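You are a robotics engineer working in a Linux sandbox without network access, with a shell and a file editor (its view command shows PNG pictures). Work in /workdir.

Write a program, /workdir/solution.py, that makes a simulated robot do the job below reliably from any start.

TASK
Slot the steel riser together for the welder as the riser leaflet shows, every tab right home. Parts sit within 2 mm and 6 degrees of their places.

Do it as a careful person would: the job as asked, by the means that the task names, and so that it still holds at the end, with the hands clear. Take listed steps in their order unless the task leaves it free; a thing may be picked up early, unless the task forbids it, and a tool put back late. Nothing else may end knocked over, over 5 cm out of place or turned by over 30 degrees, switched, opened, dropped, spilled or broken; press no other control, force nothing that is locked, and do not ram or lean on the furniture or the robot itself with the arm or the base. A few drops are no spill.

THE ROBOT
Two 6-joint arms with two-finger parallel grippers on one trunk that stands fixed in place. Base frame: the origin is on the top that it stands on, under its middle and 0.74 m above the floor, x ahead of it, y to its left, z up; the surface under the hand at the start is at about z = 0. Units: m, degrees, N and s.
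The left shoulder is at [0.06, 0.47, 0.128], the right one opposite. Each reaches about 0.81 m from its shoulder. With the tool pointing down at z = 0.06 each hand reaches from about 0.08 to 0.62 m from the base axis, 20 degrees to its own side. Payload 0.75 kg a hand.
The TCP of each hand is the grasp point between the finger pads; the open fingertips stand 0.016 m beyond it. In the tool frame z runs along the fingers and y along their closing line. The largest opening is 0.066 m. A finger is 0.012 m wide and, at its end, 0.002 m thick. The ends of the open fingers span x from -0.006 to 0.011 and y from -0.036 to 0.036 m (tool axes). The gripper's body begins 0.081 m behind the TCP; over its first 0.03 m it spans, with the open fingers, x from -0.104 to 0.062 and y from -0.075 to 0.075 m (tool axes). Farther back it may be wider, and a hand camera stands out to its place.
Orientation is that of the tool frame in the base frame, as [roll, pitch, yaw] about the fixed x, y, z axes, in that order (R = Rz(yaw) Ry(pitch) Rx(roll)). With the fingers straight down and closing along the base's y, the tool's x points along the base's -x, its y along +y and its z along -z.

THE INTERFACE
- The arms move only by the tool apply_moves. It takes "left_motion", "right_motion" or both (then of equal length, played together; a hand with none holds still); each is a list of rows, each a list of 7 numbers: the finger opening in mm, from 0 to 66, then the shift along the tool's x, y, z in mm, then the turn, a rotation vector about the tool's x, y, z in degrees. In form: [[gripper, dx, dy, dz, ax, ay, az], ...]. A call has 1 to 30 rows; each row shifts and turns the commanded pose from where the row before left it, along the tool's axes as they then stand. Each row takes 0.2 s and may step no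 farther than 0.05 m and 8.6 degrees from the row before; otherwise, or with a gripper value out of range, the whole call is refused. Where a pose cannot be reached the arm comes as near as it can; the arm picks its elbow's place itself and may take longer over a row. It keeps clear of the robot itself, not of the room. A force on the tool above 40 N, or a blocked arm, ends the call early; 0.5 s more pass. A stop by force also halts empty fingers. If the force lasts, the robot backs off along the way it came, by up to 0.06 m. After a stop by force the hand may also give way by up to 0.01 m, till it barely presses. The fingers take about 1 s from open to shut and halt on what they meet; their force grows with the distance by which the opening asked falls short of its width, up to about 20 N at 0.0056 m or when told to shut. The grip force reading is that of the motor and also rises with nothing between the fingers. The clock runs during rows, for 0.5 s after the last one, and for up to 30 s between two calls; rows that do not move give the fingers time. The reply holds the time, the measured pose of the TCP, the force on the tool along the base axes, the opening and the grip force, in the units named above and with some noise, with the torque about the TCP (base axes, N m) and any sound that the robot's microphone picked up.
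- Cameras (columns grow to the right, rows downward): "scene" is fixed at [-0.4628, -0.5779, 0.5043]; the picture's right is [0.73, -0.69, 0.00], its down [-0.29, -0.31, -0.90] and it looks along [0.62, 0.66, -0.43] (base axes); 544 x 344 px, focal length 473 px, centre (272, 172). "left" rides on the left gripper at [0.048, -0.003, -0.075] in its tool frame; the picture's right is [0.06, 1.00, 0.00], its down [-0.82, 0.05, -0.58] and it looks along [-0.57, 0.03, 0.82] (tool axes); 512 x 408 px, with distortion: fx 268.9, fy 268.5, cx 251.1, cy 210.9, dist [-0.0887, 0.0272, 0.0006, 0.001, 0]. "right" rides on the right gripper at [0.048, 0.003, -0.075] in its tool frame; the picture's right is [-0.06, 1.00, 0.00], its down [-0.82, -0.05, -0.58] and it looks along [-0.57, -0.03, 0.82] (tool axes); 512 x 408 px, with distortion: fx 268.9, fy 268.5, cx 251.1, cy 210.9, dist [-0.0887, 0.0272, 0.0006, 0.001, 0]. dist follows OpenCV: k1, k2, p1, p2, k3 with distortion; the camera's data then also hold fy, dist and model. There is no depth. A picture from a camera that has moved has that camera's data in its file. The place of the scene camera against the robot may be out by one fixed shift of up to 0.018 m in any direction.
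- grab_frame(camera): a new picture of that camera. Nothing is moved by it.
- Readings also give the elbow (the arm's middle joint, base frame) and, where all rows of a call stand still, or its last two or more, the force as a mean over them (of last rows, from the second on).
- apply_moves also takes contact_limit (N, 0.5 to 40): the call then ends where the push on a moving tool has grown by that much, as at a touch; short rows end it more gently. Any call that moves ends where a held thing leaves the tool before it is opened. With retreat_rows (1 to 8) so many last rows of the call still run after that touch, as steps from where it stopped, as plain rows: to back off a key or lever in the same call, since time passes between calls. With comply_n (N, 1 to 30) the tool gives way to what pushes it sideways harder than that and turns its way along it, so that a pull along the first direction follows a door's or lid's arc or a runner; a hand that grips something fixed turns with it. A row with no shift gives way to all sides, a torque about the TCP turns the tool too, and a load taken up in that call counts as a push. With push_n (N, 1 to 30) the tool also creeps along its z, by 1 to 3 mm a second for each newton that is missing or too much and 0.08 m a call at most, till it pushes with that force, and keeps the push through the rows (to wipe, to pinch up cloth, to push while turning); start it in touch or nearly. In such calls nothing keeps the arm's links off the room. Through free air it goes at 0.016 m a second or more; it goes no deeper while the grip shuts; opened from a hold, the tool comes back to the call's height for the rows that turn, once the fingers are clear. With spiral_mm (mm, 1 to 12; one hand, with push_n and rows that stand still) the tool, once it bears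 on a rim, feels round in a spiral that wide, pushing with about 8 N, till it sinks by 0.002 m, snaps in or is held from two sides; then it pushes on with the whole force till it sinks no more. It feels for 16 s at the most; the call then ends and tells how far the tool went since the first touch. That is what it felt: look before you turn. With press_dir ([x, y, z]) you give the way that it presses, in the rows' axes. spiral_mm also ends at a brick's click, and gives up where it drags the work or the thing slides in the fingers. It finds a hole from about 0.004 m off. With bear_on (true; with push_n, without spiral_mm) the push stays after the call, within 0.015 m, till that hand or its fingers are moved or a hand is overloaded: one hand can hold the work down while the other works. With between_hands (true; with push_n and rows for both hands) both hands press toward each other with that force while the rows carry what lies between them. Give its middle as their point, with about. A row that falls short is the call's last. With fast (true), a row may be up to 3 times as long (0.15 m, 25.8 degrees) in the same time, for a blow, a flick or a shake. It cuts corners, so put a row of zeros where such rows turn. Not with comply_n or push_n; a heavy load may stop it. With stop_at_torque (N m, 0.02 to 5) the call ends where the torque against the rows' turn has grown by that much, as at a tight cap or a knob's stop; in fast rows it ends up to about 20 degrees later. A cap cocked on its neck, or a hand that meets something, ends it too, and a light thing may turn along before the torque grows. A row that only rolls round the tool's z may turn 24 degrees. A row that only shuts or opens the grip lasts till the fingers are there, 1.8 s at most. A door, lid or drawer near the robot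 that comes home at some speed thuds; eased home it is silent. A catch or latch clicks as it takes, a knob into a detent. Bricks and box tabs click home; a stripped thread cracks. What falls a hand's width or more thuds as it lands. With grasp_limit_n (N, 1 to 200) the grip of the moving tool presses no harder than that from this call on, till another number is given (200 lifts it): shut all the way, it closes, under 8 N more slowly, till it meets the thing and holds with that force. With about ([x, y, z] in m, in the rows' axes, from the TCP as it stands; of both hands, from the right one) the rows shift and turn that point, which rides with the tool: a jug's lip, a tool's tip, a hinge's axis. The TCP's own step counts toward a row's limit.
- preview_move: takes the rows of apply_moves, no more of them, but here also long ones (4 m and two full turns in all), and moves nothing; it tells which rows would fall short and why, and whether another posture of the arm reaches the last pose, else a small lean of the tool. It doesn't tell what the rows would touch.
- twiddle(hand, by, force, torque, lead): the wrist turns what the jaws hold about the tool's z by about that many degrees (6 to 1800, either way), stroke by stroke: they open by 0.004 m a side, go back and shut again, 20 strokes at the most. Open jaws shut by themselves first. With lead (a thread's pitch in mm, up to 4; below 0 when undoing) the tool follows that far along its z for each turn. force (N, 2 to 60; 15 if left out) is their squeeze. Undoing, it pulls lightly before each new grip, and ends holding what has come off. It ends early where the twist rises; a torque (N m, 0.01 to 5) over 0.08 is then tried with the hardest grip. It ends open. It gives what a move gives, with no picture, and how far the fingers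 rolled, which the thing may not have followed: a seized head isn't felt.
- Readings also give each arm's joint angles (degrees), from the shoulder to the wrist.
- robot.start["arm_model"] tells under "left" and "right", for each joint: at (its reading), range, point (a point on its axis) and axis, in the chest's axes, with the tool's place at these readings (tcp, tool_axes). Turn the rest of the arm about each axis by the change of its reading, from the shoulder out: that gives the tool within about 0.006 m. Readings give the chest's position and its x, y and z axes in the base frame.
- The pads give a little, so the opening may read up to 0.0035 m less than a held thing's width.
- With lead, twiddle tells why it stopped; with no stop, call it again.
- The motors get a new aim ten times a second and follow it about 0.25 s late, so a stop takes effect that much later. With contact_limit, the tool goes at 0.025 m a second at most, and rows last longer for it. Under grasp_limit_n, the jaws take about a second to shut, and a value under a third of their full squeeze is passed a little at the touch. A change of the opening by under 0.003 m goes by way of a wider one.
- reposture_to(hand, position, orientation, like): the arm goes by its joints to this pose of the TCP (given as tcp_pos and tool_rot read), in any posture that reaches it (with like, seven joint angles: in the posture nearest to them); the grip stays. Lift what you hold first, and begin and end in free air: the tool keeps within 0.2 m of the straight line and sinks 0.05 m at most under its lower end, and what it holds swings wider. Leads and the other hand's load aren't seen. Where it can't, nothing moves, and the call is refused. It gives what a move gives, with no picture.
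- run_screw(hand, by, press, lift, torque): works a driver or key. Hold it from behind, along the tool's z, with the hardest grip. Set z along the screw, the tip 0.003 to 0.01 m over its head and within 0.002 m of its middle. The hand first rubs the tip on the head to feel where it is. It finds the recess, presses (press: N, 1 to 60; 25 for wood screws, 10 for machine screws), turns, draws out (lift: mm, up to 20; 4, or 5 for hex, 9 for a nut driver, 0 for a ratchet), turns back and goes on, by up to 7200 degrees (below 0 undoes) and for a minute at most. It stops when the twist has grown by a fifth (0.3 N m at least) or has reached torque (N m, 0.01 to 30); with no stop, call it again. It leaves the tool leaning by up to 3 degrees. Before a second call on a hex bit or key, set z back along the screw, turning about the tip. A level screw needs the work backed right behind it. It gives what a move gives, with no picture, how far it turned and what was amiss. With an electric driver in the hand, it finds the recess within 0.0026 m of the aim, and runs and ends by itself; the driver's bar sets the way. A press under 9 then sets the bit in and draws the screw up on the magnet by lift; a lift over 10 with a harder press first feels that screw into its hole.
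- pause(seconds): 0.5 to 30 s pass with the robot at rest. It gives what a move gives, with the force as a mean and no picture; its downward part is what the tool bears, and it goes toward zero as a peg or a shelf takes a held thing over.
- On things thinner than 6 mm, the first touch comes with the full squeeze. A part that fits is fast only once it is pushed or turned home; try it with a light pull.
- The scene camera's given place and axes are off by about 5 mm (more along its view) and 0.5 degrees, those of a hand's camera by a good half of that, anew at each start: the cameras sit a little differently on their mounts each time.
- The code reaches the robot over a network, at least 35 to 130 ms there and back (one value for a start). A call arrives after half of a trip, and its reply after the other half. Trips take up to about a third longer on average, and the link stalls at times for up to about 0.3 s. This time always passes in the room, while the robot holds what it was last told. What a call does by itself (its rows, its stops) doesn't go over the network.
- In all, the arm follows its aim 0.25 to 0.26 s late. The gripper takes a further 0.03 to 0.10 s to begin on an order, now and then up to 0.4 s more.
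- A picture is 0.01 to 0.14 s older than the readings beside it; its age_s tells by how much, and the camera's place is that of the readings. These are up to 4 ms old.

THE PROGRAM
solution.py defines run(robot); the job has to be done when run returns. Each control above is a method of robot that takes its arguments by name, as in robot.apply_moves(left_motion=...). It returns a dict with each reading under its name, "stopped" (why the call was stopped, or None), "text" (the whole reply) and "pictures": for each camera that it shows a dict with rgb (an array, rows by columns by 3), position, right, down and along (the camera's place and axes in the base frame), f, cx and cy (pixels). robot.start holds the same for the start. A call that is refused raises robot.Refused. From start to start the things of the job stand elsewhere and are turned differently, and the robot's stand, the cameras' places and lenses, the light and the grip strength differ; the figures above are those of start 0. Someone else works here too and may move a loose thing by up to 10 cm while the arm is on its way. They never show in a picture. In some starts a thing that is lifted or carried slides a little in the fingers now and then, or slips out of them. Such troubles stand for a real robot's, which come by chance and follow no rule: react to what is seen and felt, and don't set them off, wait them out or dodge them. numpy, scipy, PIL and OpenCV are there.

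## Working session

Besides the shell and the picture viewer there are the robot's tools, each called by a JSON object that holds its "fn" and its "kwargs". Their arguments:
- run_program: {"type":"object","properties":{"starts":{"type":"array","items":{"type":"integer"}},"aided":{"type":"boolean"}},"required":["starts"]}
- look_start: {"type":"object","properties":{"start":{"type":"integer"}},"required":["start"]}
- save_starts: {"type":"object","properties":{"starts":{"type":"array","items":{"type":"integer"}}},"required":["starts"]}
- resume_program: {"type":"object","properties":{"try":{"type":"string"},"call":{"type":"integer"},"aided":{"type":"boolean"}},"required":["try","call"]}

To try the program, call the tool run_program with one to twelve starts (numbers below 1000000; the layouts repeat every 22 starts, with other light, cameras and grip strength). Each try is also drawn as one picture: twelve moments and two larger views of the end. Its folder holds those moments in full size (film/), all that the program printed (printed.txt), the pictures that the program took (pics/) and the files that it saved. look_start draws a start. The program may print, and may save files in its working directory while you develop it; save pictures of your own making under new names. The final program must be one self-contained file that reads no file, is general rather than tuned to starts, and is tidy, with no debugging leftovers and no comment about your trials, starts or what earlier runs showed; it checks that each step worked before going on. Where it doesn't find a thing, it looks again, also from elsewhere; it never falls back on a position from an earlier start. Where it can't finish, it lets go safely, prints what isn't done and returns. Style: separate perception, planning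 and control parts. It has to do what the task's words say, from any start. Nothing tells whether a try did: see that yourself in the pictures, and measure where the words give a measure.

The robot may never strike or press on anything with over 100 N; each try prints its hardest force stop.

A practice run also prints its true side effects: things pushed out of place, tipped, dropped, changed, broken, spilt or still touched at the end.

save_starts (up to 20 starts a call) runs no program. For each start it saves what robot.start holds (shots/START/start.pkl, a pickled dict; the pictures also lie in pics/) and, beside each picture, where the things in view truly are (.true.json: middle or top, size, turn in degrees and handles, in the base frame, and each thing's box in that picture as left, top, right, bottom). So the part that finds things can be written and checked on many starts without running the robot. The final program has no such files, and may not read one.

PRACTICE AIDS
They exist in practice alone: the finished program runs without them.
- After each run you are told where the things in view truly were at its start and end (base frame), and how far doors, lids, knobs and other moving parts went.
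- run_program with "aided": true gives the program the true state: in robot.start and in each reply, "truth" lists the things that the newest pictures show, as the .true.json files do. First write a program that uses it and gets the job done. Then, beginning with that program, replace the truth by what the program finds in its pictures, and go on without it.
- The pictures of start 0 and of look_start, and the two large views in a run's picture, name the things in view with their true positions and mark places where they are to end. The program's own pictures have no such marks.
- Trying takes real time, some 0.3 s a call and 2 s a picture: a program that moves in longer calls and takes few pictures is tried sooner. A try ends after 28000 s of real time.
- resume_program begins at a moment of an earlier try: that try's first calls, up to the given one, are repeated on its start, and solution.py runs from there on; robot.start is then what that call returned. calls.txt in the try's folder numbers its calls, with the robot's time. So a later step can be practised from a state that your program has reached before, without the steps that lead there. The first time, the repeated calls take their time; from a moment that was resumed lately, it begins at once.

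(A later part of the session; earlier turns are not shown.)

```bash
cd /workdir && ls && wc -l src/*.py && cat src/a_geometry.py src/b_solids.py
```

```text
cal.pkl
ex3.py
ex4.py
ex5.py
ex6.py
ex_lib.py
exlib2.py
exlib3.py
kin.py
m1.py
m10.py
m11.py
m12.py
m13.py
m14.py
m15.py
m16.py
m17.py
m18.py
m19.py
m2.py
m3.py
m4.py
m5.py
m6.py
m7.py
m8.py
m9.py
mont.py
pics
runs
shots
show2.py
showlog.py
solution.py
src
start0
tools.py
tools2.py
v
  101 src/a_geometry.py
  215 src/b_solids.py
  117 src/c_parts.py
  285 src/d_fitting.py
  136 src/e_kinematics.py
  151 src/f_bench.py
  125 src/g_planning.py
  128 src/h_control.py
 1258 total
import functools
import itertools

import cv2
import numpy as np
from scipy.spatial import ConvexHull
from scipy.spatial.transform import Rotation

# ======================================================================================
# Geometry. Lengths are in mm, poses are 4 x 4 matrices, twists are (mm, radians).
# ======================================================================================

DEG = np.pi / 180
UP = np.array([0.0, 0.0, 1.0])


def pose(position=(0, 0, 0), rotation=None):
    T = np.eye(4)
    T[:3, 3] = position
    if rotation is not None:
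        T[:3, :3] = rotation
    return T


def shift(x=0.0, y=0.0, z=0.0):
    return pose((x, y, z))


def rotation_of(vector):
    return cv2.Rodrigues(np.asarray(vector, float))[0]


def vector_of(rotation):
    return Rotation.from_matrix(rotation[:3, :3]).as_rotvec()


def turn(axis, degrees):
    return pose(rotation=rotation_of(np.eye(3)["xyz".index(axis)] * degrees * DEG))


def inv(T):
    return pose(-T[:3, :3].T @ T[:3, 3], T[:3, :3].T)


def apply(T, points):
    return np.asarray(points, float) @ T[:3, :3].T + T[:3, 3]


def from_twist(twist):
    return pose(twist[:3], rotation_of(twist[3:]))


def to_twist(T):
    return np.concatenate([T[:3, 3], vector_of(T)])


def adjoint(T):
    R, (x, y, z) = T[:3, :3], T[:3, 3]
    A = np.zeros((6, 6))
    A[:3, :3] = A[3:, 3:] = R
    A[:3, 3:] = np.array([[0, -z, y], [z, 0, -x], [-y, x, 0]]) @ R
    return A


def spread(mm, degrees):
    """Standard deviations of a twist; each argument is one number or three."""
    return np.concatenate([np.broadcast_to(mm, 3), np.broadcast_to(degrees, 3) * DEG]).astype(float)


def about(frame, sigma):
    """The covariance of a body's twist, given standard deviations in a frame that is fixed to it."""
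    return adjoint(frame) @ np.diag(sigma**2) @ adjoint(frame).T


def unit(v):
    return v / np.maximum(np.linalg.norm(v, axis=-1, keepdims=True), 1e-12)


def wrap(degrees, period=360.0):
    return (degrees + period / 2) % period - period / 2


def heading(T):
    return np.degrees(np.arctan2(T[1, 0], T[0, 0]))


def lean(T):
    """Angle in degrees between a pose's z axis and the vertical."""
    return np.degrees(np.arccos(np.clip(T[2, 2], -1, 1)))


def gap(A, B):
    """Distance (mm) and angle (degrees) between two poses."""
    twist = to_twist(inv(A) @ B)
    return np.linalg.norm(twist[:3]), np.linalg.norm(twist[3:]) / DEG


def blend(A, B, share):
    return pose(A[:3, 3] + share * (B[:3, 3] - A[:3, 3]), A[:3, :3] @ rotation_of(share * vector_of(inv(A) @ B)))


# ======================================================================================
# Solids: they give their edges as seen from an eye, and tell which sight lines they block.
# ======================================================================================

CELL = 0.25


def box_span(low, high, points, eye):
    """How far from each point its line to the eye enters a box, and how far it leaves it."""
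    way = unit(eye - points)
    way[np.abs(way) < 1e-9] = 1e-9
    a, b = (low - points) / way, (high - points) / way
    return np.maximum(np.minimum(a, b).max(1), 0.6), np.minimum(np.maximum(a, b).min(1), np.linalg.norm(eye - points, axis=1))


class Solid:
    """A solid given by a bounding box and an inside test, both in its own frame."""

    def __init__(self, low, high, frame):
        self.low, self.high = np.array(low, float), np.array(high, float)
        self.frame = np.eye(4) if frame is None else frame

    def blocks(self, points, eye):
        """Which of the points does the solid hide from the eye?"""
        back = inv(self.frame)
        points, eye = apply(back, points), apply(back, eye)
        first, last = box_span(self.low, self.high, points, eye)
        hidden = np.zeros(len(points), bool)
        k = np.flatnonzero(last > first)
        if len(k):
            t = first[k, None] + (last - first)[k, None] * np.linspace(0.01, 0.99, 20)
            hidden[k] = self.inside(points[k, None] + t[..., None] * unit(eye - points[k])[:, None]).any(1)
        return hidden

    def paint(self, loops):
        """Raster of a section (first loop solid, the others holes), a little undersize."""
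        self.corner = loops[0].min(0) - 1
        size = np.ceil((loops[0].max(0) + 1 - self.corner) / CELL).astype(int)
        section = np.zeros(size[::-1], np.uint8)
        for i, loop in enumerate(loops):
            cv2.fillPoly(section, [np.round((loop - self.corner) / CELL * 16).astype(np.int32)], int(i == 0), shift=4)
        self.section = cv2.erode(section, np.ones((3, 3), np.uint8)).astype(bool)

    def in_section(self, u, v):
        i = np.clip(np.round((v - self.corner[1]) / CELL).astype(int), 0, self.section.shape[0] - 1)
        j = np.clip(np.round((u - self.corner[0]) / CELL).astype(int), 0, self.section.shape[1] - 1)
        return self.section[i, j]

    def edges(self, eye):
        """Points on the edges that face the eye, their directions, and whether they are contours."""
        local = apply(inv(self.frame), eye)
        points, along, one, other = self.creases(local)
        sight = unit(local - points)
        a, b = (sight * one).sum(1), (sight * other).sum(1)
        keep = np.maximum(a, b) > 0.02
        contour = np.minimum(a, b) < 0.02
        return apply(self.frame, points[keep]), along[keep] @ self.frame[:3, :3].T, contour[keep]


def along_line(a, b, step, margin=0.8):
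    length = np.linalg.norm(b - a)
    if length < 2 * margin + 0.2:
        return ((a + b) / 2)[None]
    count = max(1, int(round((length - 2 * margin) / step)))
    return a + (margin + (np.arange(count) + 0.5) / count * (length - 2 * margin))[:, None] * (b - a) / length


class Prism(Solid):
    """An outline in x and y, with holes, drawn out from z0 to z1."""

    def __init__(self, outline, z0, z1, holes=(), frame=None, step=2.0, outline_step=None):
        loops = [np.array(loop, float) for loop in (outline, *holes)]
        super().__init__([*loops[0].min(0), z0 + 0.15], [*loops[0].max(0), z1 - 0.15], frame)
        self.paint(loops)
        self.hulls = [Hull(apply(self.frame, [(*corner, z) for corner in loops[0] for z in (z0, z1)]))]
        rows = []
        for i, loop in enumerate(loops):
            area = np.sum(loop[:, 0] * np.roll(loop[:, 1], -1) - loop[:, 1] * np.roll(loop[:, 0], -1))
            loop = loop if (area > 0) == (i == 0) else loop[::-1]
            ways = np.pad(unit(np.roll(loop, -1, 0) - loop), ((0, 0), (0, 1)))
            outward = np.cross(ways, UP)
            pitch = outline_step if i == 0 and outline_step else step
            for k, (a, b) in enumerate(zip(loop, np.roll(loop, -1, 0))):
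                for z, face in ((z0, -UP), (z1, UP)):
                    rows += [(p, ways[k], outward[k], face) for p in along_line(np.append(a, z), np.append(b, z), pitch)]
                if np.cross(ways[k - 1], ways[k])[2] > 0.4:
                    rows += [(p, UP, outward[k - 1], outward[k]) for p in along_line(np.append(a, z0), np.append(a, z1), step)]
        self.rows = [np.array(column) for column in zip(*rows)]

    def inside(self, p):
        return self.in_section(p[..., 0], p[..., 1])

    def creases(self, eye):
        return self.rows


class Turned(Solid):
    """A profile of (radius, z), running anticlockwise, turned about the z axis."""

    def __init__(self, profile, frame=None, step=1.5):
        self.profile = profile = np.array(profile, float)
        radius = profile[:, 0].max()
        super().__init__([-radius, -radius, profile[:, 1].min()], [radius, radius, profile[:, 1].max()], frame)
        self.paint([np.where(profile == [0, np.inf], -1.0, profile)])
        self.hulls = [Hull(apply(self.frame, [(*corner, z) for r, z in profile for corner in circle(0, 0, 2 * r, 10)]))]
        self.step = step
        ways = unit(np.roll(profile, -1, 0) - profile)
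        self.outward = np.stack([ways[:, 1], -ways[:, 0]], 1)
        rows = []
        for k, (r, z) in enumerate(profile):
            if r > 0.5 and ways[k - 1, 0] * ways[k, 1] - ways[k - 1, 1] * ways[k, 0] > 0.25:
                for angle in np.linspace(0, 2 * np.pi, int(2 * np.pi * r / step), endpoint=False):
                    out = np.array([np.cos(angle), np.sin(angle), 0])
                    faces = [n[0] * out + n[1] * UP for n in (self.outward[k - 1], self.outward[k])]
                    rows.append((r * out + z * UP, np.cross(UP, out), *faces))
        self.rows = [np.array(column) for column in zip(*rows)]

    def inside(self, p):
        return self.in_section(np.hypot(p[..., 0], p[..., 1]), p[..., 2])

    def creases(self, eye):
        rows = []
        bearing, distance = np.arctan2(eye[1], eye[0]), max(np.hypot(eye[0], eye[1]), 1e-6)
        for a, b, (nr, nz) in zip(self.profile, np.roll(self.profile, -1, 0), self.outward):
            cosine = (a[0] * nr + (a[1] - eye[2]) * nz) / (distance * nr) if nr > 0.3 else 2
            for angle in bearing + np.array([-1, 1]) * np.arccos(cosine) if abs(cosine) < 1 else ():
                out = np.array([np.cos(angle), np.sin(angle), 0])
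                start, end = a[0] * out + a[1] * UP, b[0] * out + b[1] * UP
                rows += [(p, unit(end - start), unit(eye - p), unit(p - eye)) for p in along_line(start, end, self.step)]
        if not rows:
            return self.rows
        return [np.concatenate([fixed, np.array(new)]) for fixed, new in zip(self.rows, zip(*rows))]


class Hull:
    """A convex body that hides things and must be kept clear of."""

    def __init__(self, corners):
        hull = ConvexHull(np.array(corners, float))
        self.corners, self.faces = hull.points[hull.vertices], hull.points[hull.simplices]
        self.planes = np.unique(hull.equations.round(6), axis=0)
        self.hulls = [self]

    def blocks(self, points, eye):
        height = points @ self.planes[:, :3].T + self.planes[:, 3]
        slope = (eye - points) @ self.planes[:, :3].T
        slope[np.abs(slope) < 1e-9] = 1e-9
        t = -height / slope
        first = np.maximum(np.where(slope < 0, t, -np.inf).max(1), 0)
        last = np.minimum(np.where(slope > 0, t, np.inf).min(1), 1)
        return last > first

    def distances(self, points):
        """At least how far the points are from the hull; below zero inside."""
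        return (points @ self.planes[:, :3].T + self.planes[:, 3]).max(1)

    def skin(self, pitch):
        """Points spread over the surface."""
        points = []
        for face in self.faces:
            count = int(np.linalg.norm(face - np.roll(face, 1, 0), axis=1).max() / pitch * 2) + 1
            shares = [(i, j, count - i - j) for i in range(count + 1) for j in range(count + 1 - i)]
            points.append(np.array(shares) @ face / count)
        points = np.concatenate(points)
        return np.concatenate([self.corners, points[np.unique(np.round(points / pitch), axis=0, return_index=True)[1]]])


class Shape:
    """A rigid thing made of solids or of other shapes."""

    def __init__(self, *solids, frame=None):
        self.solids = solids
        self.frame = np.eye(4) if frame is None else frame
        self.hulls = [hull if frame is None else Hull(apply(frame, hull.corners)) for solid in solids for hull in solid.hulls]
        corners = np.concatenate([hull.corners for hull in self.hulls])
        self.bounds = corners.min(0), corners.max(0)

    def edges(self, eye):
        local = apply(inv(self.frame), eye)
        points, along, contour = (np.concatenate(column) for column in zip(*(solid.edges(local) for solid in self.solids)))
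        return apply(self.frame, points), along @ self.frame[:3, :3].T, contour

    def blocks(self, points, eye):
        back = inv(self.frame)
        hidden = np.zeros(len(points), bool)
        near = np.flatnonzero(np.greater(*box_span(*self.bounds, points, eye)[::-1]))
        for solid in self.solids if len(near) else ():
            hidden[near] |= solid.blocks(apply(back, points[near]), apply(back, eye))
        return hidden


def rectangle(x, y, width, height):
    return [(x + i * width / 2, y + j * height / 2) for i, j in ((-1, -1), (1, -1), (1, 1), (-1, 1))]


def circle(x, y, diameter, count=24):
    angles = np.linspace(0, 2 * np.pi, count, endpoint=False)
    return np.stack([np.cos(angles), np.sin(angles)], 1) * diameter / 2 / np.cos(np.pi / count) + (x, y)


def rounded(width, height, radius):
    angles = [(q, (q + share) * np.pi / 2) for q in range(4) for share in np.linspace(0, 1, 5)]
    centres = np.array([(1, 1), (-1, 1), (-1, -1), (1, -1)]) * (width / 2 - radius, height / 2 - radius)
    return [centres[q] + radius * np.array([np.cos(a), np.sin(a)]) for q, a in angles]


def mirrored(half):
    """A whole outline from its half on the side of positive x."""
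    return list(half) + [(-x, y) for x, y in half[::-1] if x > 0]


def block(x, y, width, depth, z0, z1, holes=(), step=3.0):
    return Prism(rectangle(x, y, width, depth), z0, z1, holes, step=step)
```

```bash
cd /workdir && cat src/c_parts.py src/d_fitting.py
```

```text
# ======================================================================================
# The kit, as drawn on the leaflet and measured on the parts. A part's origin is the middle
# of the face or shoulder that it sits on; flat parts stand in their own x-z plane.
# ======================================================================================


def plate(outline, holes=()):
    return Shape(Prism(outline, -3, 3, holes, turn("x", 90), 1.6))


def tab(x, width):
    half = [(width / 2, 0), (width / 2, -9.2), (width / 2 - 1.3, -10.5)]
    return [(x - u, z) for u, z in half] + [(x + u, z) for u, z in half[::-1]]


def collar(bore, spigot, radius, height):
    return Shape(Turned([(bore, -spigot), (6.5, -spigot), (8, 1.5 - spigot), (8, 0), (radius, 0), (radius, height),
                         (bore + 1, height), (bore, height - 1)]))


SOLE = Shape(Prism(rounded(190, 128, 8), -12, 0, outline_step=4, holes=[
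    *(rectangle(x, y, 15.3, 7.3) for x in (-13, 13) for y in (-17, 17)),
    *(rectangle(0, y, 7.3, 19.3) for y in (-36, 36)),
    *(rectangle(x, y, 7.3, 17.3) for x in (-30, 30) for y in (-38, 38)),
    *(circle(x, 0, 17.2) for x in (-74, 74))]))
SOLE_TOP = 12.0

BUSH = collar(5.1, 10, 13, 12)
BOSS = collar(4.9, 8, 15, 20)
PILOT = Shape(Turned([(0, -11), (3.4, -11), (4.5, -9.9), (4.5, 0), (9, 0), (9, 10), (5, 10), (5, 18.5), (1.3, 28), (0, 28)], step=1.2))
GUSSET = plate([(-15, 0), *tab(0, 18), (15, 0), (15, 12), (-4.5, 46), (-15, 46)])
CHEEK = plate(mirrored([*tab(13, 14), (54, 0), (54, 60), (50, 60), (50, 67.5), (48.7, 69), (41.3, 69), (40, 67.5), (40, 60),
                        (36.1, 60), (33.6, 56), (33.6, 30), (26.4, 30), (26.4, 56), (23.9, 60)]), [circle(0, 32, 24)])
WEB = plate(mirrored([(10.9, 0), (13.4, 5), (13.4, 30.5), (20.6, 30.5), (20.6, 5), (23.1, 0), *tab(38, 16), (52, 0), (52, 14), (28, 60)]))
TOP = Shape(Prism(rounded(120, 56, 5.5), 0, 8, outline_step=2.5, holes=[
    circle(0, 0, 18), *(rectangle(x, y, 12.6, 8.2) for x in (-45, 45) for y in (-17.4, 17.4))]))

PLATE_RACK = Shape(block(0, 0, 170, 130, 0, 5), *(block(x + side, 0, 5, 110, 5, 16, step=7) for x in (-69, -23, 23, 69) for side in (-6.2, 6.2)))
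BUSH_RACK = Shape(block(0, 0, 170, 190, 0, 5), block(0, -66, 170, 48, 5, 17, [circle(x, -66, 17.2, 16) for x in (-56, -4, 52)]),
                  block(52, 2, 40, 40, 5, 17, [circle(52, 2, 10, 12)]), *(block(x, 66, 8, 40, 5, 17, step=6) for x in (-38, 6)),
                  *(block(x + side, 2, 5, 36, 5, 16, step=6) for x in (-62, -16) for side in (-6.2, 6.2)))
LEAFLET = Shape(Prism(rectangle(0, 148, 420, 296), -3, 0, frame=turn("x", 63), step=10))


class Kind:
    """One kind of part: its look, its seats in the sole plate's frame, and how to hold it."""

    def __init__(self, name, shape, seats, mass, foot, entry, width, grip, depth, turns, tilts=(0,)):
        self.name, self.shape, self.seats, self.mass = name, shape, seats, mass
        self.foot = foot  # how far it reaches below its origin
        self.entry = entry  # how high over its seat it first meets the work
        self.width = width  # across the pads
        self.grip = np.array(grip, float)  # the point between the pads
        self.depth = depth  # how far the fingertips reach past that point
        self.turns = turns  # the turns about its z axis that leave it the same
        self.tilts = tilts  # the tilts of the hand with which it may be held
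        self.round = len(turns) > 2
        self.height = shape.bounds[1][2]
        self.skin = shape.hulls[0].skin(8)

    def postures(self):
        """The poses in which a round part rests on a level at the origin."""
        lying = shift(0, 0, self.width / 2) @ turn("y", 90) @ shift(*-self.grip)
        return {"standing": shift(0, 0, self.foot), "lying": lying}


ANY_TURN = range(0, 360, 15)
ANY_TILT = (0, -20, 20, -48, -60, 60, -72, 72)
ACROSS = turn("z", 90)

BUSHES = Kind("short bush", BUSH, [shift(x) for x in (-74, 74)], 0.05, 10, 10, 26, (0, 0, 8), 5, ANY_TURN, ANY_TILT)
GUSSETS = Kind("gusset", GUSSET, [turn("z", yaw) @ shift(36) for yaw in (90, -90)], 0.06, 11, 11, 6, (-7, 0, 32), 8, (0,))
CHEEKS = Kind("cheek plate", CHEEK, [shift(0, y) for y in (-17, 17)], 0.28, 11, 11, 6, (0, 0, 54), 6, (0, 180))
WEBS = Kind("cross web", WEB, [shift(x) @ ACROSS for x in (-30, 30)], 0.22, 11, 60, 6, (0, 0, 55), 6, (0, 180))
TOPS = Kind("top plate", TOP, [shift(0, 0, 60)], 0.39, 0, 9, 56, (0, 0, 4), 8, (0, 180))
BOSSES = Kind("tall boss", BOSS, [shift(0, 0, 68)], 0.11, 8, 8, 30, (0, 0, 11), 7, ANY_TURN, ANY_TILT)
PILOTS = Kind("brass pilot", PILOT, [shift(0, 0, 88)], 0.035, 11, 11, 18, (0, 0, 7), 4.5, ANY_TURN, ANY_TILT)

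LEAFLET_ORDER = (BUSHES, GUSSETS, CHEEKS, WEBS, TOPS, BOSSES, PILOTS)

RACKS = {
    "plate rack": (PLATE_RACK, [(kind, shift(x, 0, 16) @ ACROSS) for kind, x in ((CHEEKS, -69), (CHEEKS, -23), (WEBS, 23), (WEBS, 69))]),
    "bush rack": (BUSH_RACK, [(GUSSETS, shift(x, 2, 16) @ ACROSS) for x in (-62, -16)] + [(TOPS, shift(-16, 66, 17))])}

# ======================================================================================
# The hand, in the tool frame.
# ======================================================================================

OPEN = 66.0
FINGERTIP = 16.0
PAD_MIDDLE = 3.0
FINGER_SECTIONS = ((FINGERTIP, -4.5, 10.5, 0, 2.5), (0, -11, 12.5, 0, 10), (-40, -26, 25, 3, 27), (-60, -32, 32, 4, 31))


def box_corners(x, y, z):
    return np.array(list(itertools.product(x, y, z)), float)


@functools.lru_cache(None)
def fingers(opening):
    one = np.concatenate([box_corners((x0, x1), (opening / 2 + y0, opening / 2 + y1), (z,)) for z, x0, x1, y0, y1 in FINGER_SECTIONS])
    return Shape(Hull(one), Hull(one * (1, -1, 1)))


@functools.lru_cache(None)
def whole_hand(opening):
    """Fingers, carriages, rail, camera, bracket and wrist."""
    boxes = [((-33, 33), (-opening / 2 - 34, opening / 2 + 34), (-81, -58)), ((-36, 38), (-75, 75), (-111, -81)),
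             ((35, 64), (-24, 24), (-115, -68)), ((-104, -30), (-26, 26), (-160, -85)), ((-40, 40), (-40, 40), (-225, -111))]
    return Shape(fingers(opening), *(Hull(box_corners(*box)) for box in boxes))


@functools.lru_cache(None)
def hand_skin(opening):
    return np.concatenate([hull.skin(5 if k < 2 else 16) for k, hull in enumerate(whole_hand(opening).hulls)])


# ======================================================================================
# Perception: laying the edges of known shapes on the edges in pictures.
# ======================================================================================


class Body:
    """Something with a pose, and with a shape if it can be seen."""

    def __init__(self, name, shape=None, at=None):
        self.name, self.shape = name, shape
        self.pose = np.eye(4) if at is None else at

    def blocks(self, points, eye):
        back = inv(self.pose)
        return self.shape.blocks(apply(back, points), apply(back, eye))


class View:
    """A picture with its lens and the best known pose of its camera (x right, y down, z ahead)."""

    def __init__(self, picture):
        self.rgb = np.asarray(picture["rgb"], np.float32)
        self.smooth = cv2.GaussianBlur(self.rgb, (0, 0), 0.6)
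        self.focal = np.array([picture["f"], picture.get("fy", picture["f"])], float)
        self.centre = np.array([picture["cx"], picture["cy"]], float)
        self.dist = np.array(picture.get("dist", np.zeros(5)), float)
        self.size = np.array(self.rgb.shape[1::-1])
        axes = np.stack([picture[name] for name in ("right", "down", "along")], 1)
        self.pose = pose(np.array(picture["position"]) * 1000, Rotation.from_matrix(axes).as_matrix())
        self.clear = np.ones(self.rgb.shape[:2], bool)
        self.screens, self.maps = [], {}

    @property
    def eye(self):
        return self.pose[:3, 3]

    def lens(self, x, y, z):
        z = np.maximum(z, 1.0)
        x, y = np.clip(x / z, -2, 2), np.clip(y / z, -2, 2)
        (k1, k2, p1, p2, k3), (fx, fy), (cx, cy) = self.dist.tolist(), self.focal.tolist(), self.centre.tolist()
        r2 = x * x + y * y
        gain = 1 + r2 * (k1 + r2 * (k2 + r2 * k3)) + 2 * p1 * y + 2 * p2 * x
        return (x * gain + p2 * r2) * fx + cx, (y * gain + p1 * r2) * fy + cy

    def pixels(self, local):
        return np.stack(self.lens(*np.moveaxis(local, -1, 0)), -1)

    def project(self, points):
        return self.pixels(apply(inv(self.pose), points))

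    def frames(self, points, border=4):
        """Which points lie within the picture's frame?"""
        local = apply(inv(self.pose), points)
        px = self.pixels(local)
        return (local[:, 2] > 20) & np.all((px > border) & (px < self.size - 1 - border), axis=1)

    def shows(self, points, border=4):
        """Which points lie in the picture and not behind a hand?"""
        shown = self.frames(points, border)
        for screen in self.screens:
            shown[shown] = ~screen.blocks(apply(inv(self.pose), points[shown]), np.zeros(3))
        return shown

    def screen_off(self, shape, at):
        """Take note of something in front of the camera, such as fingers."""
        screen = Body("screen", shape, inv(self.pose) @ at)
        self.screens.append(screen)
        clear = self.clear.astype(np.uint8)
        for hull in shape.hulls:
            shares = np.linspace(0, 1, 12)[:, None, None, None]
            local = apply(screen.pose, (shares * hull.faces + (1 - shares) * np.roll(hull.faces, 1, 1)).reshape(-1, 3))
            local = local[(local[:, 2] > 5) & (np.abs(local[:, :2]).max(1) < 1.6 * local[:, 2])]
            if len(local) > 2:
                cv2.fillConvexPoly(clear, cv2.convexHull(np.round(self.pixels(local)).astype(np.int32)), 0)
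        self.clear = clear.astype(bool)

    def colours(self, pixels):
        flat = np.asarray(pixels, np.float32).reshape(-1, pixels.shape[-2], 2)
        values = cv2.remap(self.smooth, flat, None, cv2.INTER_LINEAR, borderMode=cv2.BORDER_REPLICATE)
        return values.reshape(*pixels.shape[:-1], 3)

    def edge_maps(self, slack):
        """For eight directions, how much each pixel speaks for an edge that runs across that direction."""
        if slack not in self.maps:
            gx, gy = (cv2.Sobel(self.smooth, -1, i, 1 - i) / 8 for i in (1, 0))
            xx, yy, xy = (gx * gx).mean(2), (gy * gy).mean(2), (gx * gy).mean(2)
            strength = edge_strength(np.sqrt(xx + yy), self.smooth.mean(2)) * self.clear
            bearing = np.arctan2(2 * xy, xx - yy) / 2
            disc = cv2.getStructuringElement(cv2.MORPH_ELLIPSE, (2 * int(slack / 2) + 1,) * 2)
            layers = [(strength * np.maximum(np.cos(2 * (bearing - k * np.pi / 8)), 0) ** 3).astype(np.float32) for k in range(8)]
            layers = np.stack([cv2.GaussianBlur(cv2.dilate(layer, disc), (0, 0), 0.4 * slack) for layer in layers])
            self.maps[slack] = (layers - 0.5 * np.roll(layers, 4, 0) - 0.1) * self.clear
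        return self.maps[slack]


def edge_strength(slope, brightness):
    """From 0 for grain to 1 for a plain edge."""
    ratio = (slope / (1.3 + 0.022 * brightness)) ** 2
    return ratio / (1 + ratio)


class Sighting:
    """The edges of one body that one view should show, and the picture edges near them."""

    STEP = 0.5

    def __init__(self, view, body, others):
        self.view, self.body = view, body
        points, along, contour = body.shape.edges(apply(inv(body.pose), view.eye))
        world = apply(body.pose, points)
        keep = np.flatnonzero(view.shows(world))
        for other in [body] + [other for other in others if other is not body]:
            if len(keep):
                keep = keep[~other.blocks(world[keep], view.eye)]
        self.points, self.contour = points[keep], contour[keep]
        self.px = view.project(world[keep])
        run = view.project(apply(body.pose, self.points + along[keep])) - self.px
        self.run = unit(run)
        self.normal = self.run[:, ::-1] * (1, -1)
        self.weight = np.clip(np.linalg.norm(run, axis=1) / 1.2, 0, 1) * np.where(self.contour, 1.0, 0.7)
        apart = self.px[None] - self.px[:, None]
        across = np.abs(np.einsum("ijk,ik->ij", apart, self.normal))
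        beside = (np.abs(np.einsum("ijk,ik->ij", apart, self.run)) < 3.5) & (np.abs(self.run @ self.run.T) > 0.97)
        self.blurred = np.where(beside & (across > 0.6) & (across < 3.5), across, 0).max(1, initial=0)

    def __len__(self):
        return len(self.points)

    def measure(self, reach):
        """Find the strongest picture edges within reach (pixels) across each model edge."""
        offsets = np.arange(-reach - 1.5, reach + 1.6, self.STEP)
        lines = self.px[:, None, None] + offsets[:, None] * self.normal[:, None, None] + np.array([-1.2, 0, 1.2])[:, None, None] * self.run[:, None, None]
        profile = self.view.colours(lines).mean(1)
        slope = np.sqrt(((profile[:, 2:] - profile[:, :-2]) ** 2).mean(2)) / (2 * self.STEP)
        before, middle, after = slope[:, :-2], slope[:, 1:-1], slope[:, 2:]
        strength = edge_strength(middle, profile[:, 2:-2].mean(2)) * ((middle > before) & (middle >= after))
        place = offsets[2:-2] + self.STEP * np.clip((before - after) / np.minimum(2 * (before - 2 * middle + after), -1e-6), -0.5, 0.5)
        best = np.argsort(-strength, axis=1)[:, :4]
        self.found, self.strength = np.take_along_axis(place, best, 1), np.take_along_axis(strength, best, 1)

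    def residuals(self, scale):
        """Distances to the likeliest picture edges, how well each is borne out, and the points in camera axes."""
        local = apply(inv(self.view.pose) @ self.body.pose, self.points)
        errors = ((self.view.pixels(local) - self.px) * self.normal).sum(1)[:, None] - self.found
        likelihood = self.strength * np.exp(-0.5 * errors**2 / (scale**2 + (self.blurred[:, None] / 2) ** 2))
        support = likelihood.max(1)
        share = likelihood / np.maximum(likelihood.sum(1, keepdims=True), 1e-9)
        return (errors * share).sum(1), support, local

    def slopes(self, local):
        """How the residuals change with a twist of the camera and of the body."""
        scaled = self.normal * self.view.focal / local[:, 2:]
        gradient = np.hstack([scaled, -(scaled * local[:, :2]).sum(1, keepdims=True) / local[:, 2:]])
        turned = gradient @ (inv(self.view.pose) @ self.body.pose)[:3, :3]
        return -np.hstack([gradient, np.cross(local, gradient)]), np.hstack([turned, np.cross(self.points, turned)])

    def agreement(self):
        """The share of the model's edges that the picture bears out."""
        if self.weight.sum() < 3:
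            return 0.0
        self.measure(2)
        return float(np.average(self.residuals(0.9)[1], weights=self.weight))


class Fit:
    """Least squares over the poses of cameras and bodies, from picture edges and from what was known before."""

    EDGE_NOISE = 0.9

    def __init__(self, free, scenery=()):
        self.free, self.scenery = list(free), list(scenery)
        self.pairs, self.ties = [], []

    def look(self, view, bodies):
        self.pairs += [(view, body) for body in bodies]
        return self

    def tie(self, body, sigma, expected=None, to=None):
        """Hold a pose near what is expected (its present value by default), in the world or relative to another."""
        if expected is None:
            expected = body.pose.copy() if to is None else inv(to.pose) @ body.pose
        self.ties.append((body, to, expected, np.diag(1 / sigma) if sigma.ndim == 1 else np.linalg.cholesky(np.linalg.inv(sigma)).T))
        return self

    def add(self, residual, *terms):
        J = np.zeros((len(residual), 6 * len(self.free)))
        for owner, slope in terms:
            if owner in self.free:
                J[:, 6 * self.free.index(owner):][:, :6] += slope
        self.information += J.T @ J
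        self.gradient += J.T @ residual

    def solve(self, reaches=(5, 3, 2)):
        for reach in reaches:
            self.sightings = [s for s in (Sighting(view, body, self.scenery) for view, body in self.pairs) if len(s)]
            for sighting in self.sightings:
                sighting.measure(reach)
            for scale in np.geomspace(0.6 * reach, max(0.25 * reach, 0.7), 7):
                self.step(scale)
        self.covariance = np.linalg.inv(self.information)
        return self

    def step(self, scale):
        self.information, self.gradient = np.eye(6 * len(self.free)) * 1e-6, np.zeros(6 * len(self.free))
        for sighting in self.sightings:
            error, support, local = sighting.residuals(scale)
            noise = np.hypot(max(self.EDGE_NOISE, scale), sighting.blurred)
            weight = np.sqrt(support * sighting.weight) / noise
            of_camera, of_body = sighting.slopes(local)
            self.add(error * weight, (sighting.view, of_camera * weight[:, None]), (sighting.body, of_body * weight[:, None]))
        for body, to, expected, root in self.ties:
            relative = body.pose if to is None else inv(to.pose) @ body.pose
            off = inv(expected) @ relative
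            slope = root @ np.block([[off[:3, :3], np.zeros((3, 3))], [np.zeros((3, 3)), np.eye(3)]])
            self.add(root @ to_twist(off), (body, slope), (to, -slope @ adjoint(inv(relative))))
        for owner, twist in zip(self.free, -np.linalg.solve(self.information, self.gradient).reshape(-1, 6)):
            owner.pose = owner.pose @ from_twist(twist)

    def doubt(self, owner):
        k = 6 * self.free.index(owner)
        return self.covariance[k:k + 6, k:k + 6]

    def agreement(self, view=None, body=None):
        """The share of model edges borne out, and how many there are, for one view, one body or all."""
        chosen = [s for s in self.sightings if view in (None, s.view) and body in (None, s.body)]
        count = sum(s.weight.sum() for s in chosen)
        borne_out = sum((s.residuals(0.9)[1] * s.weight).sum() for s in chosen)
        return borne_out / max(count, 1.0), count


def scores(view, edges, poses, slack):
    """How well edges (points, directions, weights), moved by each of many poses, match a view; 0 if out of sight."""
    points, runs, weights = (np.asarray(column, np.float32) for column in edges)
    maps = np.pad(view.edge_maps(slack), ((0, 0), (1, 1), (1, 1)))
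    result = []
    for batch in np.array_split((inv(view.pose) @ poses).astype(np.float32), 1 + len(poses) * len(points) // 60000):
        x, y, z = (batch[:, :3, :3] @ points.T + batch[:, :3, 3:]).transpose(1, 0, 2)
        dx, dy, dz = (batch[:, :3, :3] @ runs.T).transpose(1, 0, 2)
        layer = (np.arctan2(dy * z - y * dz, dx * z - x * dz) * (8 / np.pi) + 12.5).astype(int) % 8
        column, row = (np.clip(values + 1.5, 0, size + 1).astype(int) for values, size in zip(view.lens(x, y, z), view.size))
        result.append(maps[layer, row, column] @ weights)
    return np.concatenate(result) / max(weights.sum(), 1.0)


def grid(*axes):
    """Poses for all combinations of (x, y, z, roll, pitch, yaw); each axis is 0 or (reach, step), in mm or degrees."""
    values = [np.arange(-round(a[0] / a[1]), round(a[0] / a[1]) + 1) * a[1] if a else [0.0] for a in axes]
    twists = np.stack(np.meshgrid(*values, indexing="ij"), -1).reshape(-1, 6)
    poses = np.tile(np.eye(4), (len(twists), 1, 1))
    poses[:, :3, 3] = twists[:, :3]
    poses[:, :3, :3] = Rotation.from_rotvec(twists[:, 3:] * DEG).as_matrix()
    return poses


def world_edges(view, bodies, scenery=(), most=200):
    """An even choice of the edges of some bodies that an eye can see, in the world: points, directions, weights."""
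    rows = []
    for body in bodies:
        points, along, contour = body.shape.edges(apply(inv(body.pose), view.eye))
        rows.append((apply(body.pose, points), along @ body.pose[:3, :3].T, np.where(contour, 1.0, 0.7)))
    points, along, weights = (np.concatenate(column) for column in zip(*rows))
    keep = thinned(np.arange(len(points)), 2 * most)
    for other in dict.fromkeys([*bodies, *scenery]):
        keep = keep[~other.blocks(points[keep], view.eye)]
    keep = thinned(keep, most)
    foreshortening = np.linalg.norm(np.cross(along[keep], unit(points[keep] - view.eye)), axis=1)
    return points[keep], along[keep], weights[keep] * foreshortening


def thinned(indices, most):
    return indices[np.linspace(0, len(indices) - 1, min(most, len(indices))).astype(int)]


def best_apart(poses, values, points, count, apart):
    """The best poses that place some points at least so many mm apart from one another."""
    order = np.argsort(-values)[:3000]
    placed = points @ poses[order, :3, :3].transpose(0, 2, 1) + poses[order, None, :3, 3]
    chosen, free = [], np.ones(len(order), bool)
    while free.any() and len(chosen) < count:
        k = free.argmax()
        chosen.append(poses[order[k]])
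        free &= np.linalg.norm(placed - placed[k], axis=2).mean(1) > apart
    return chosen
```

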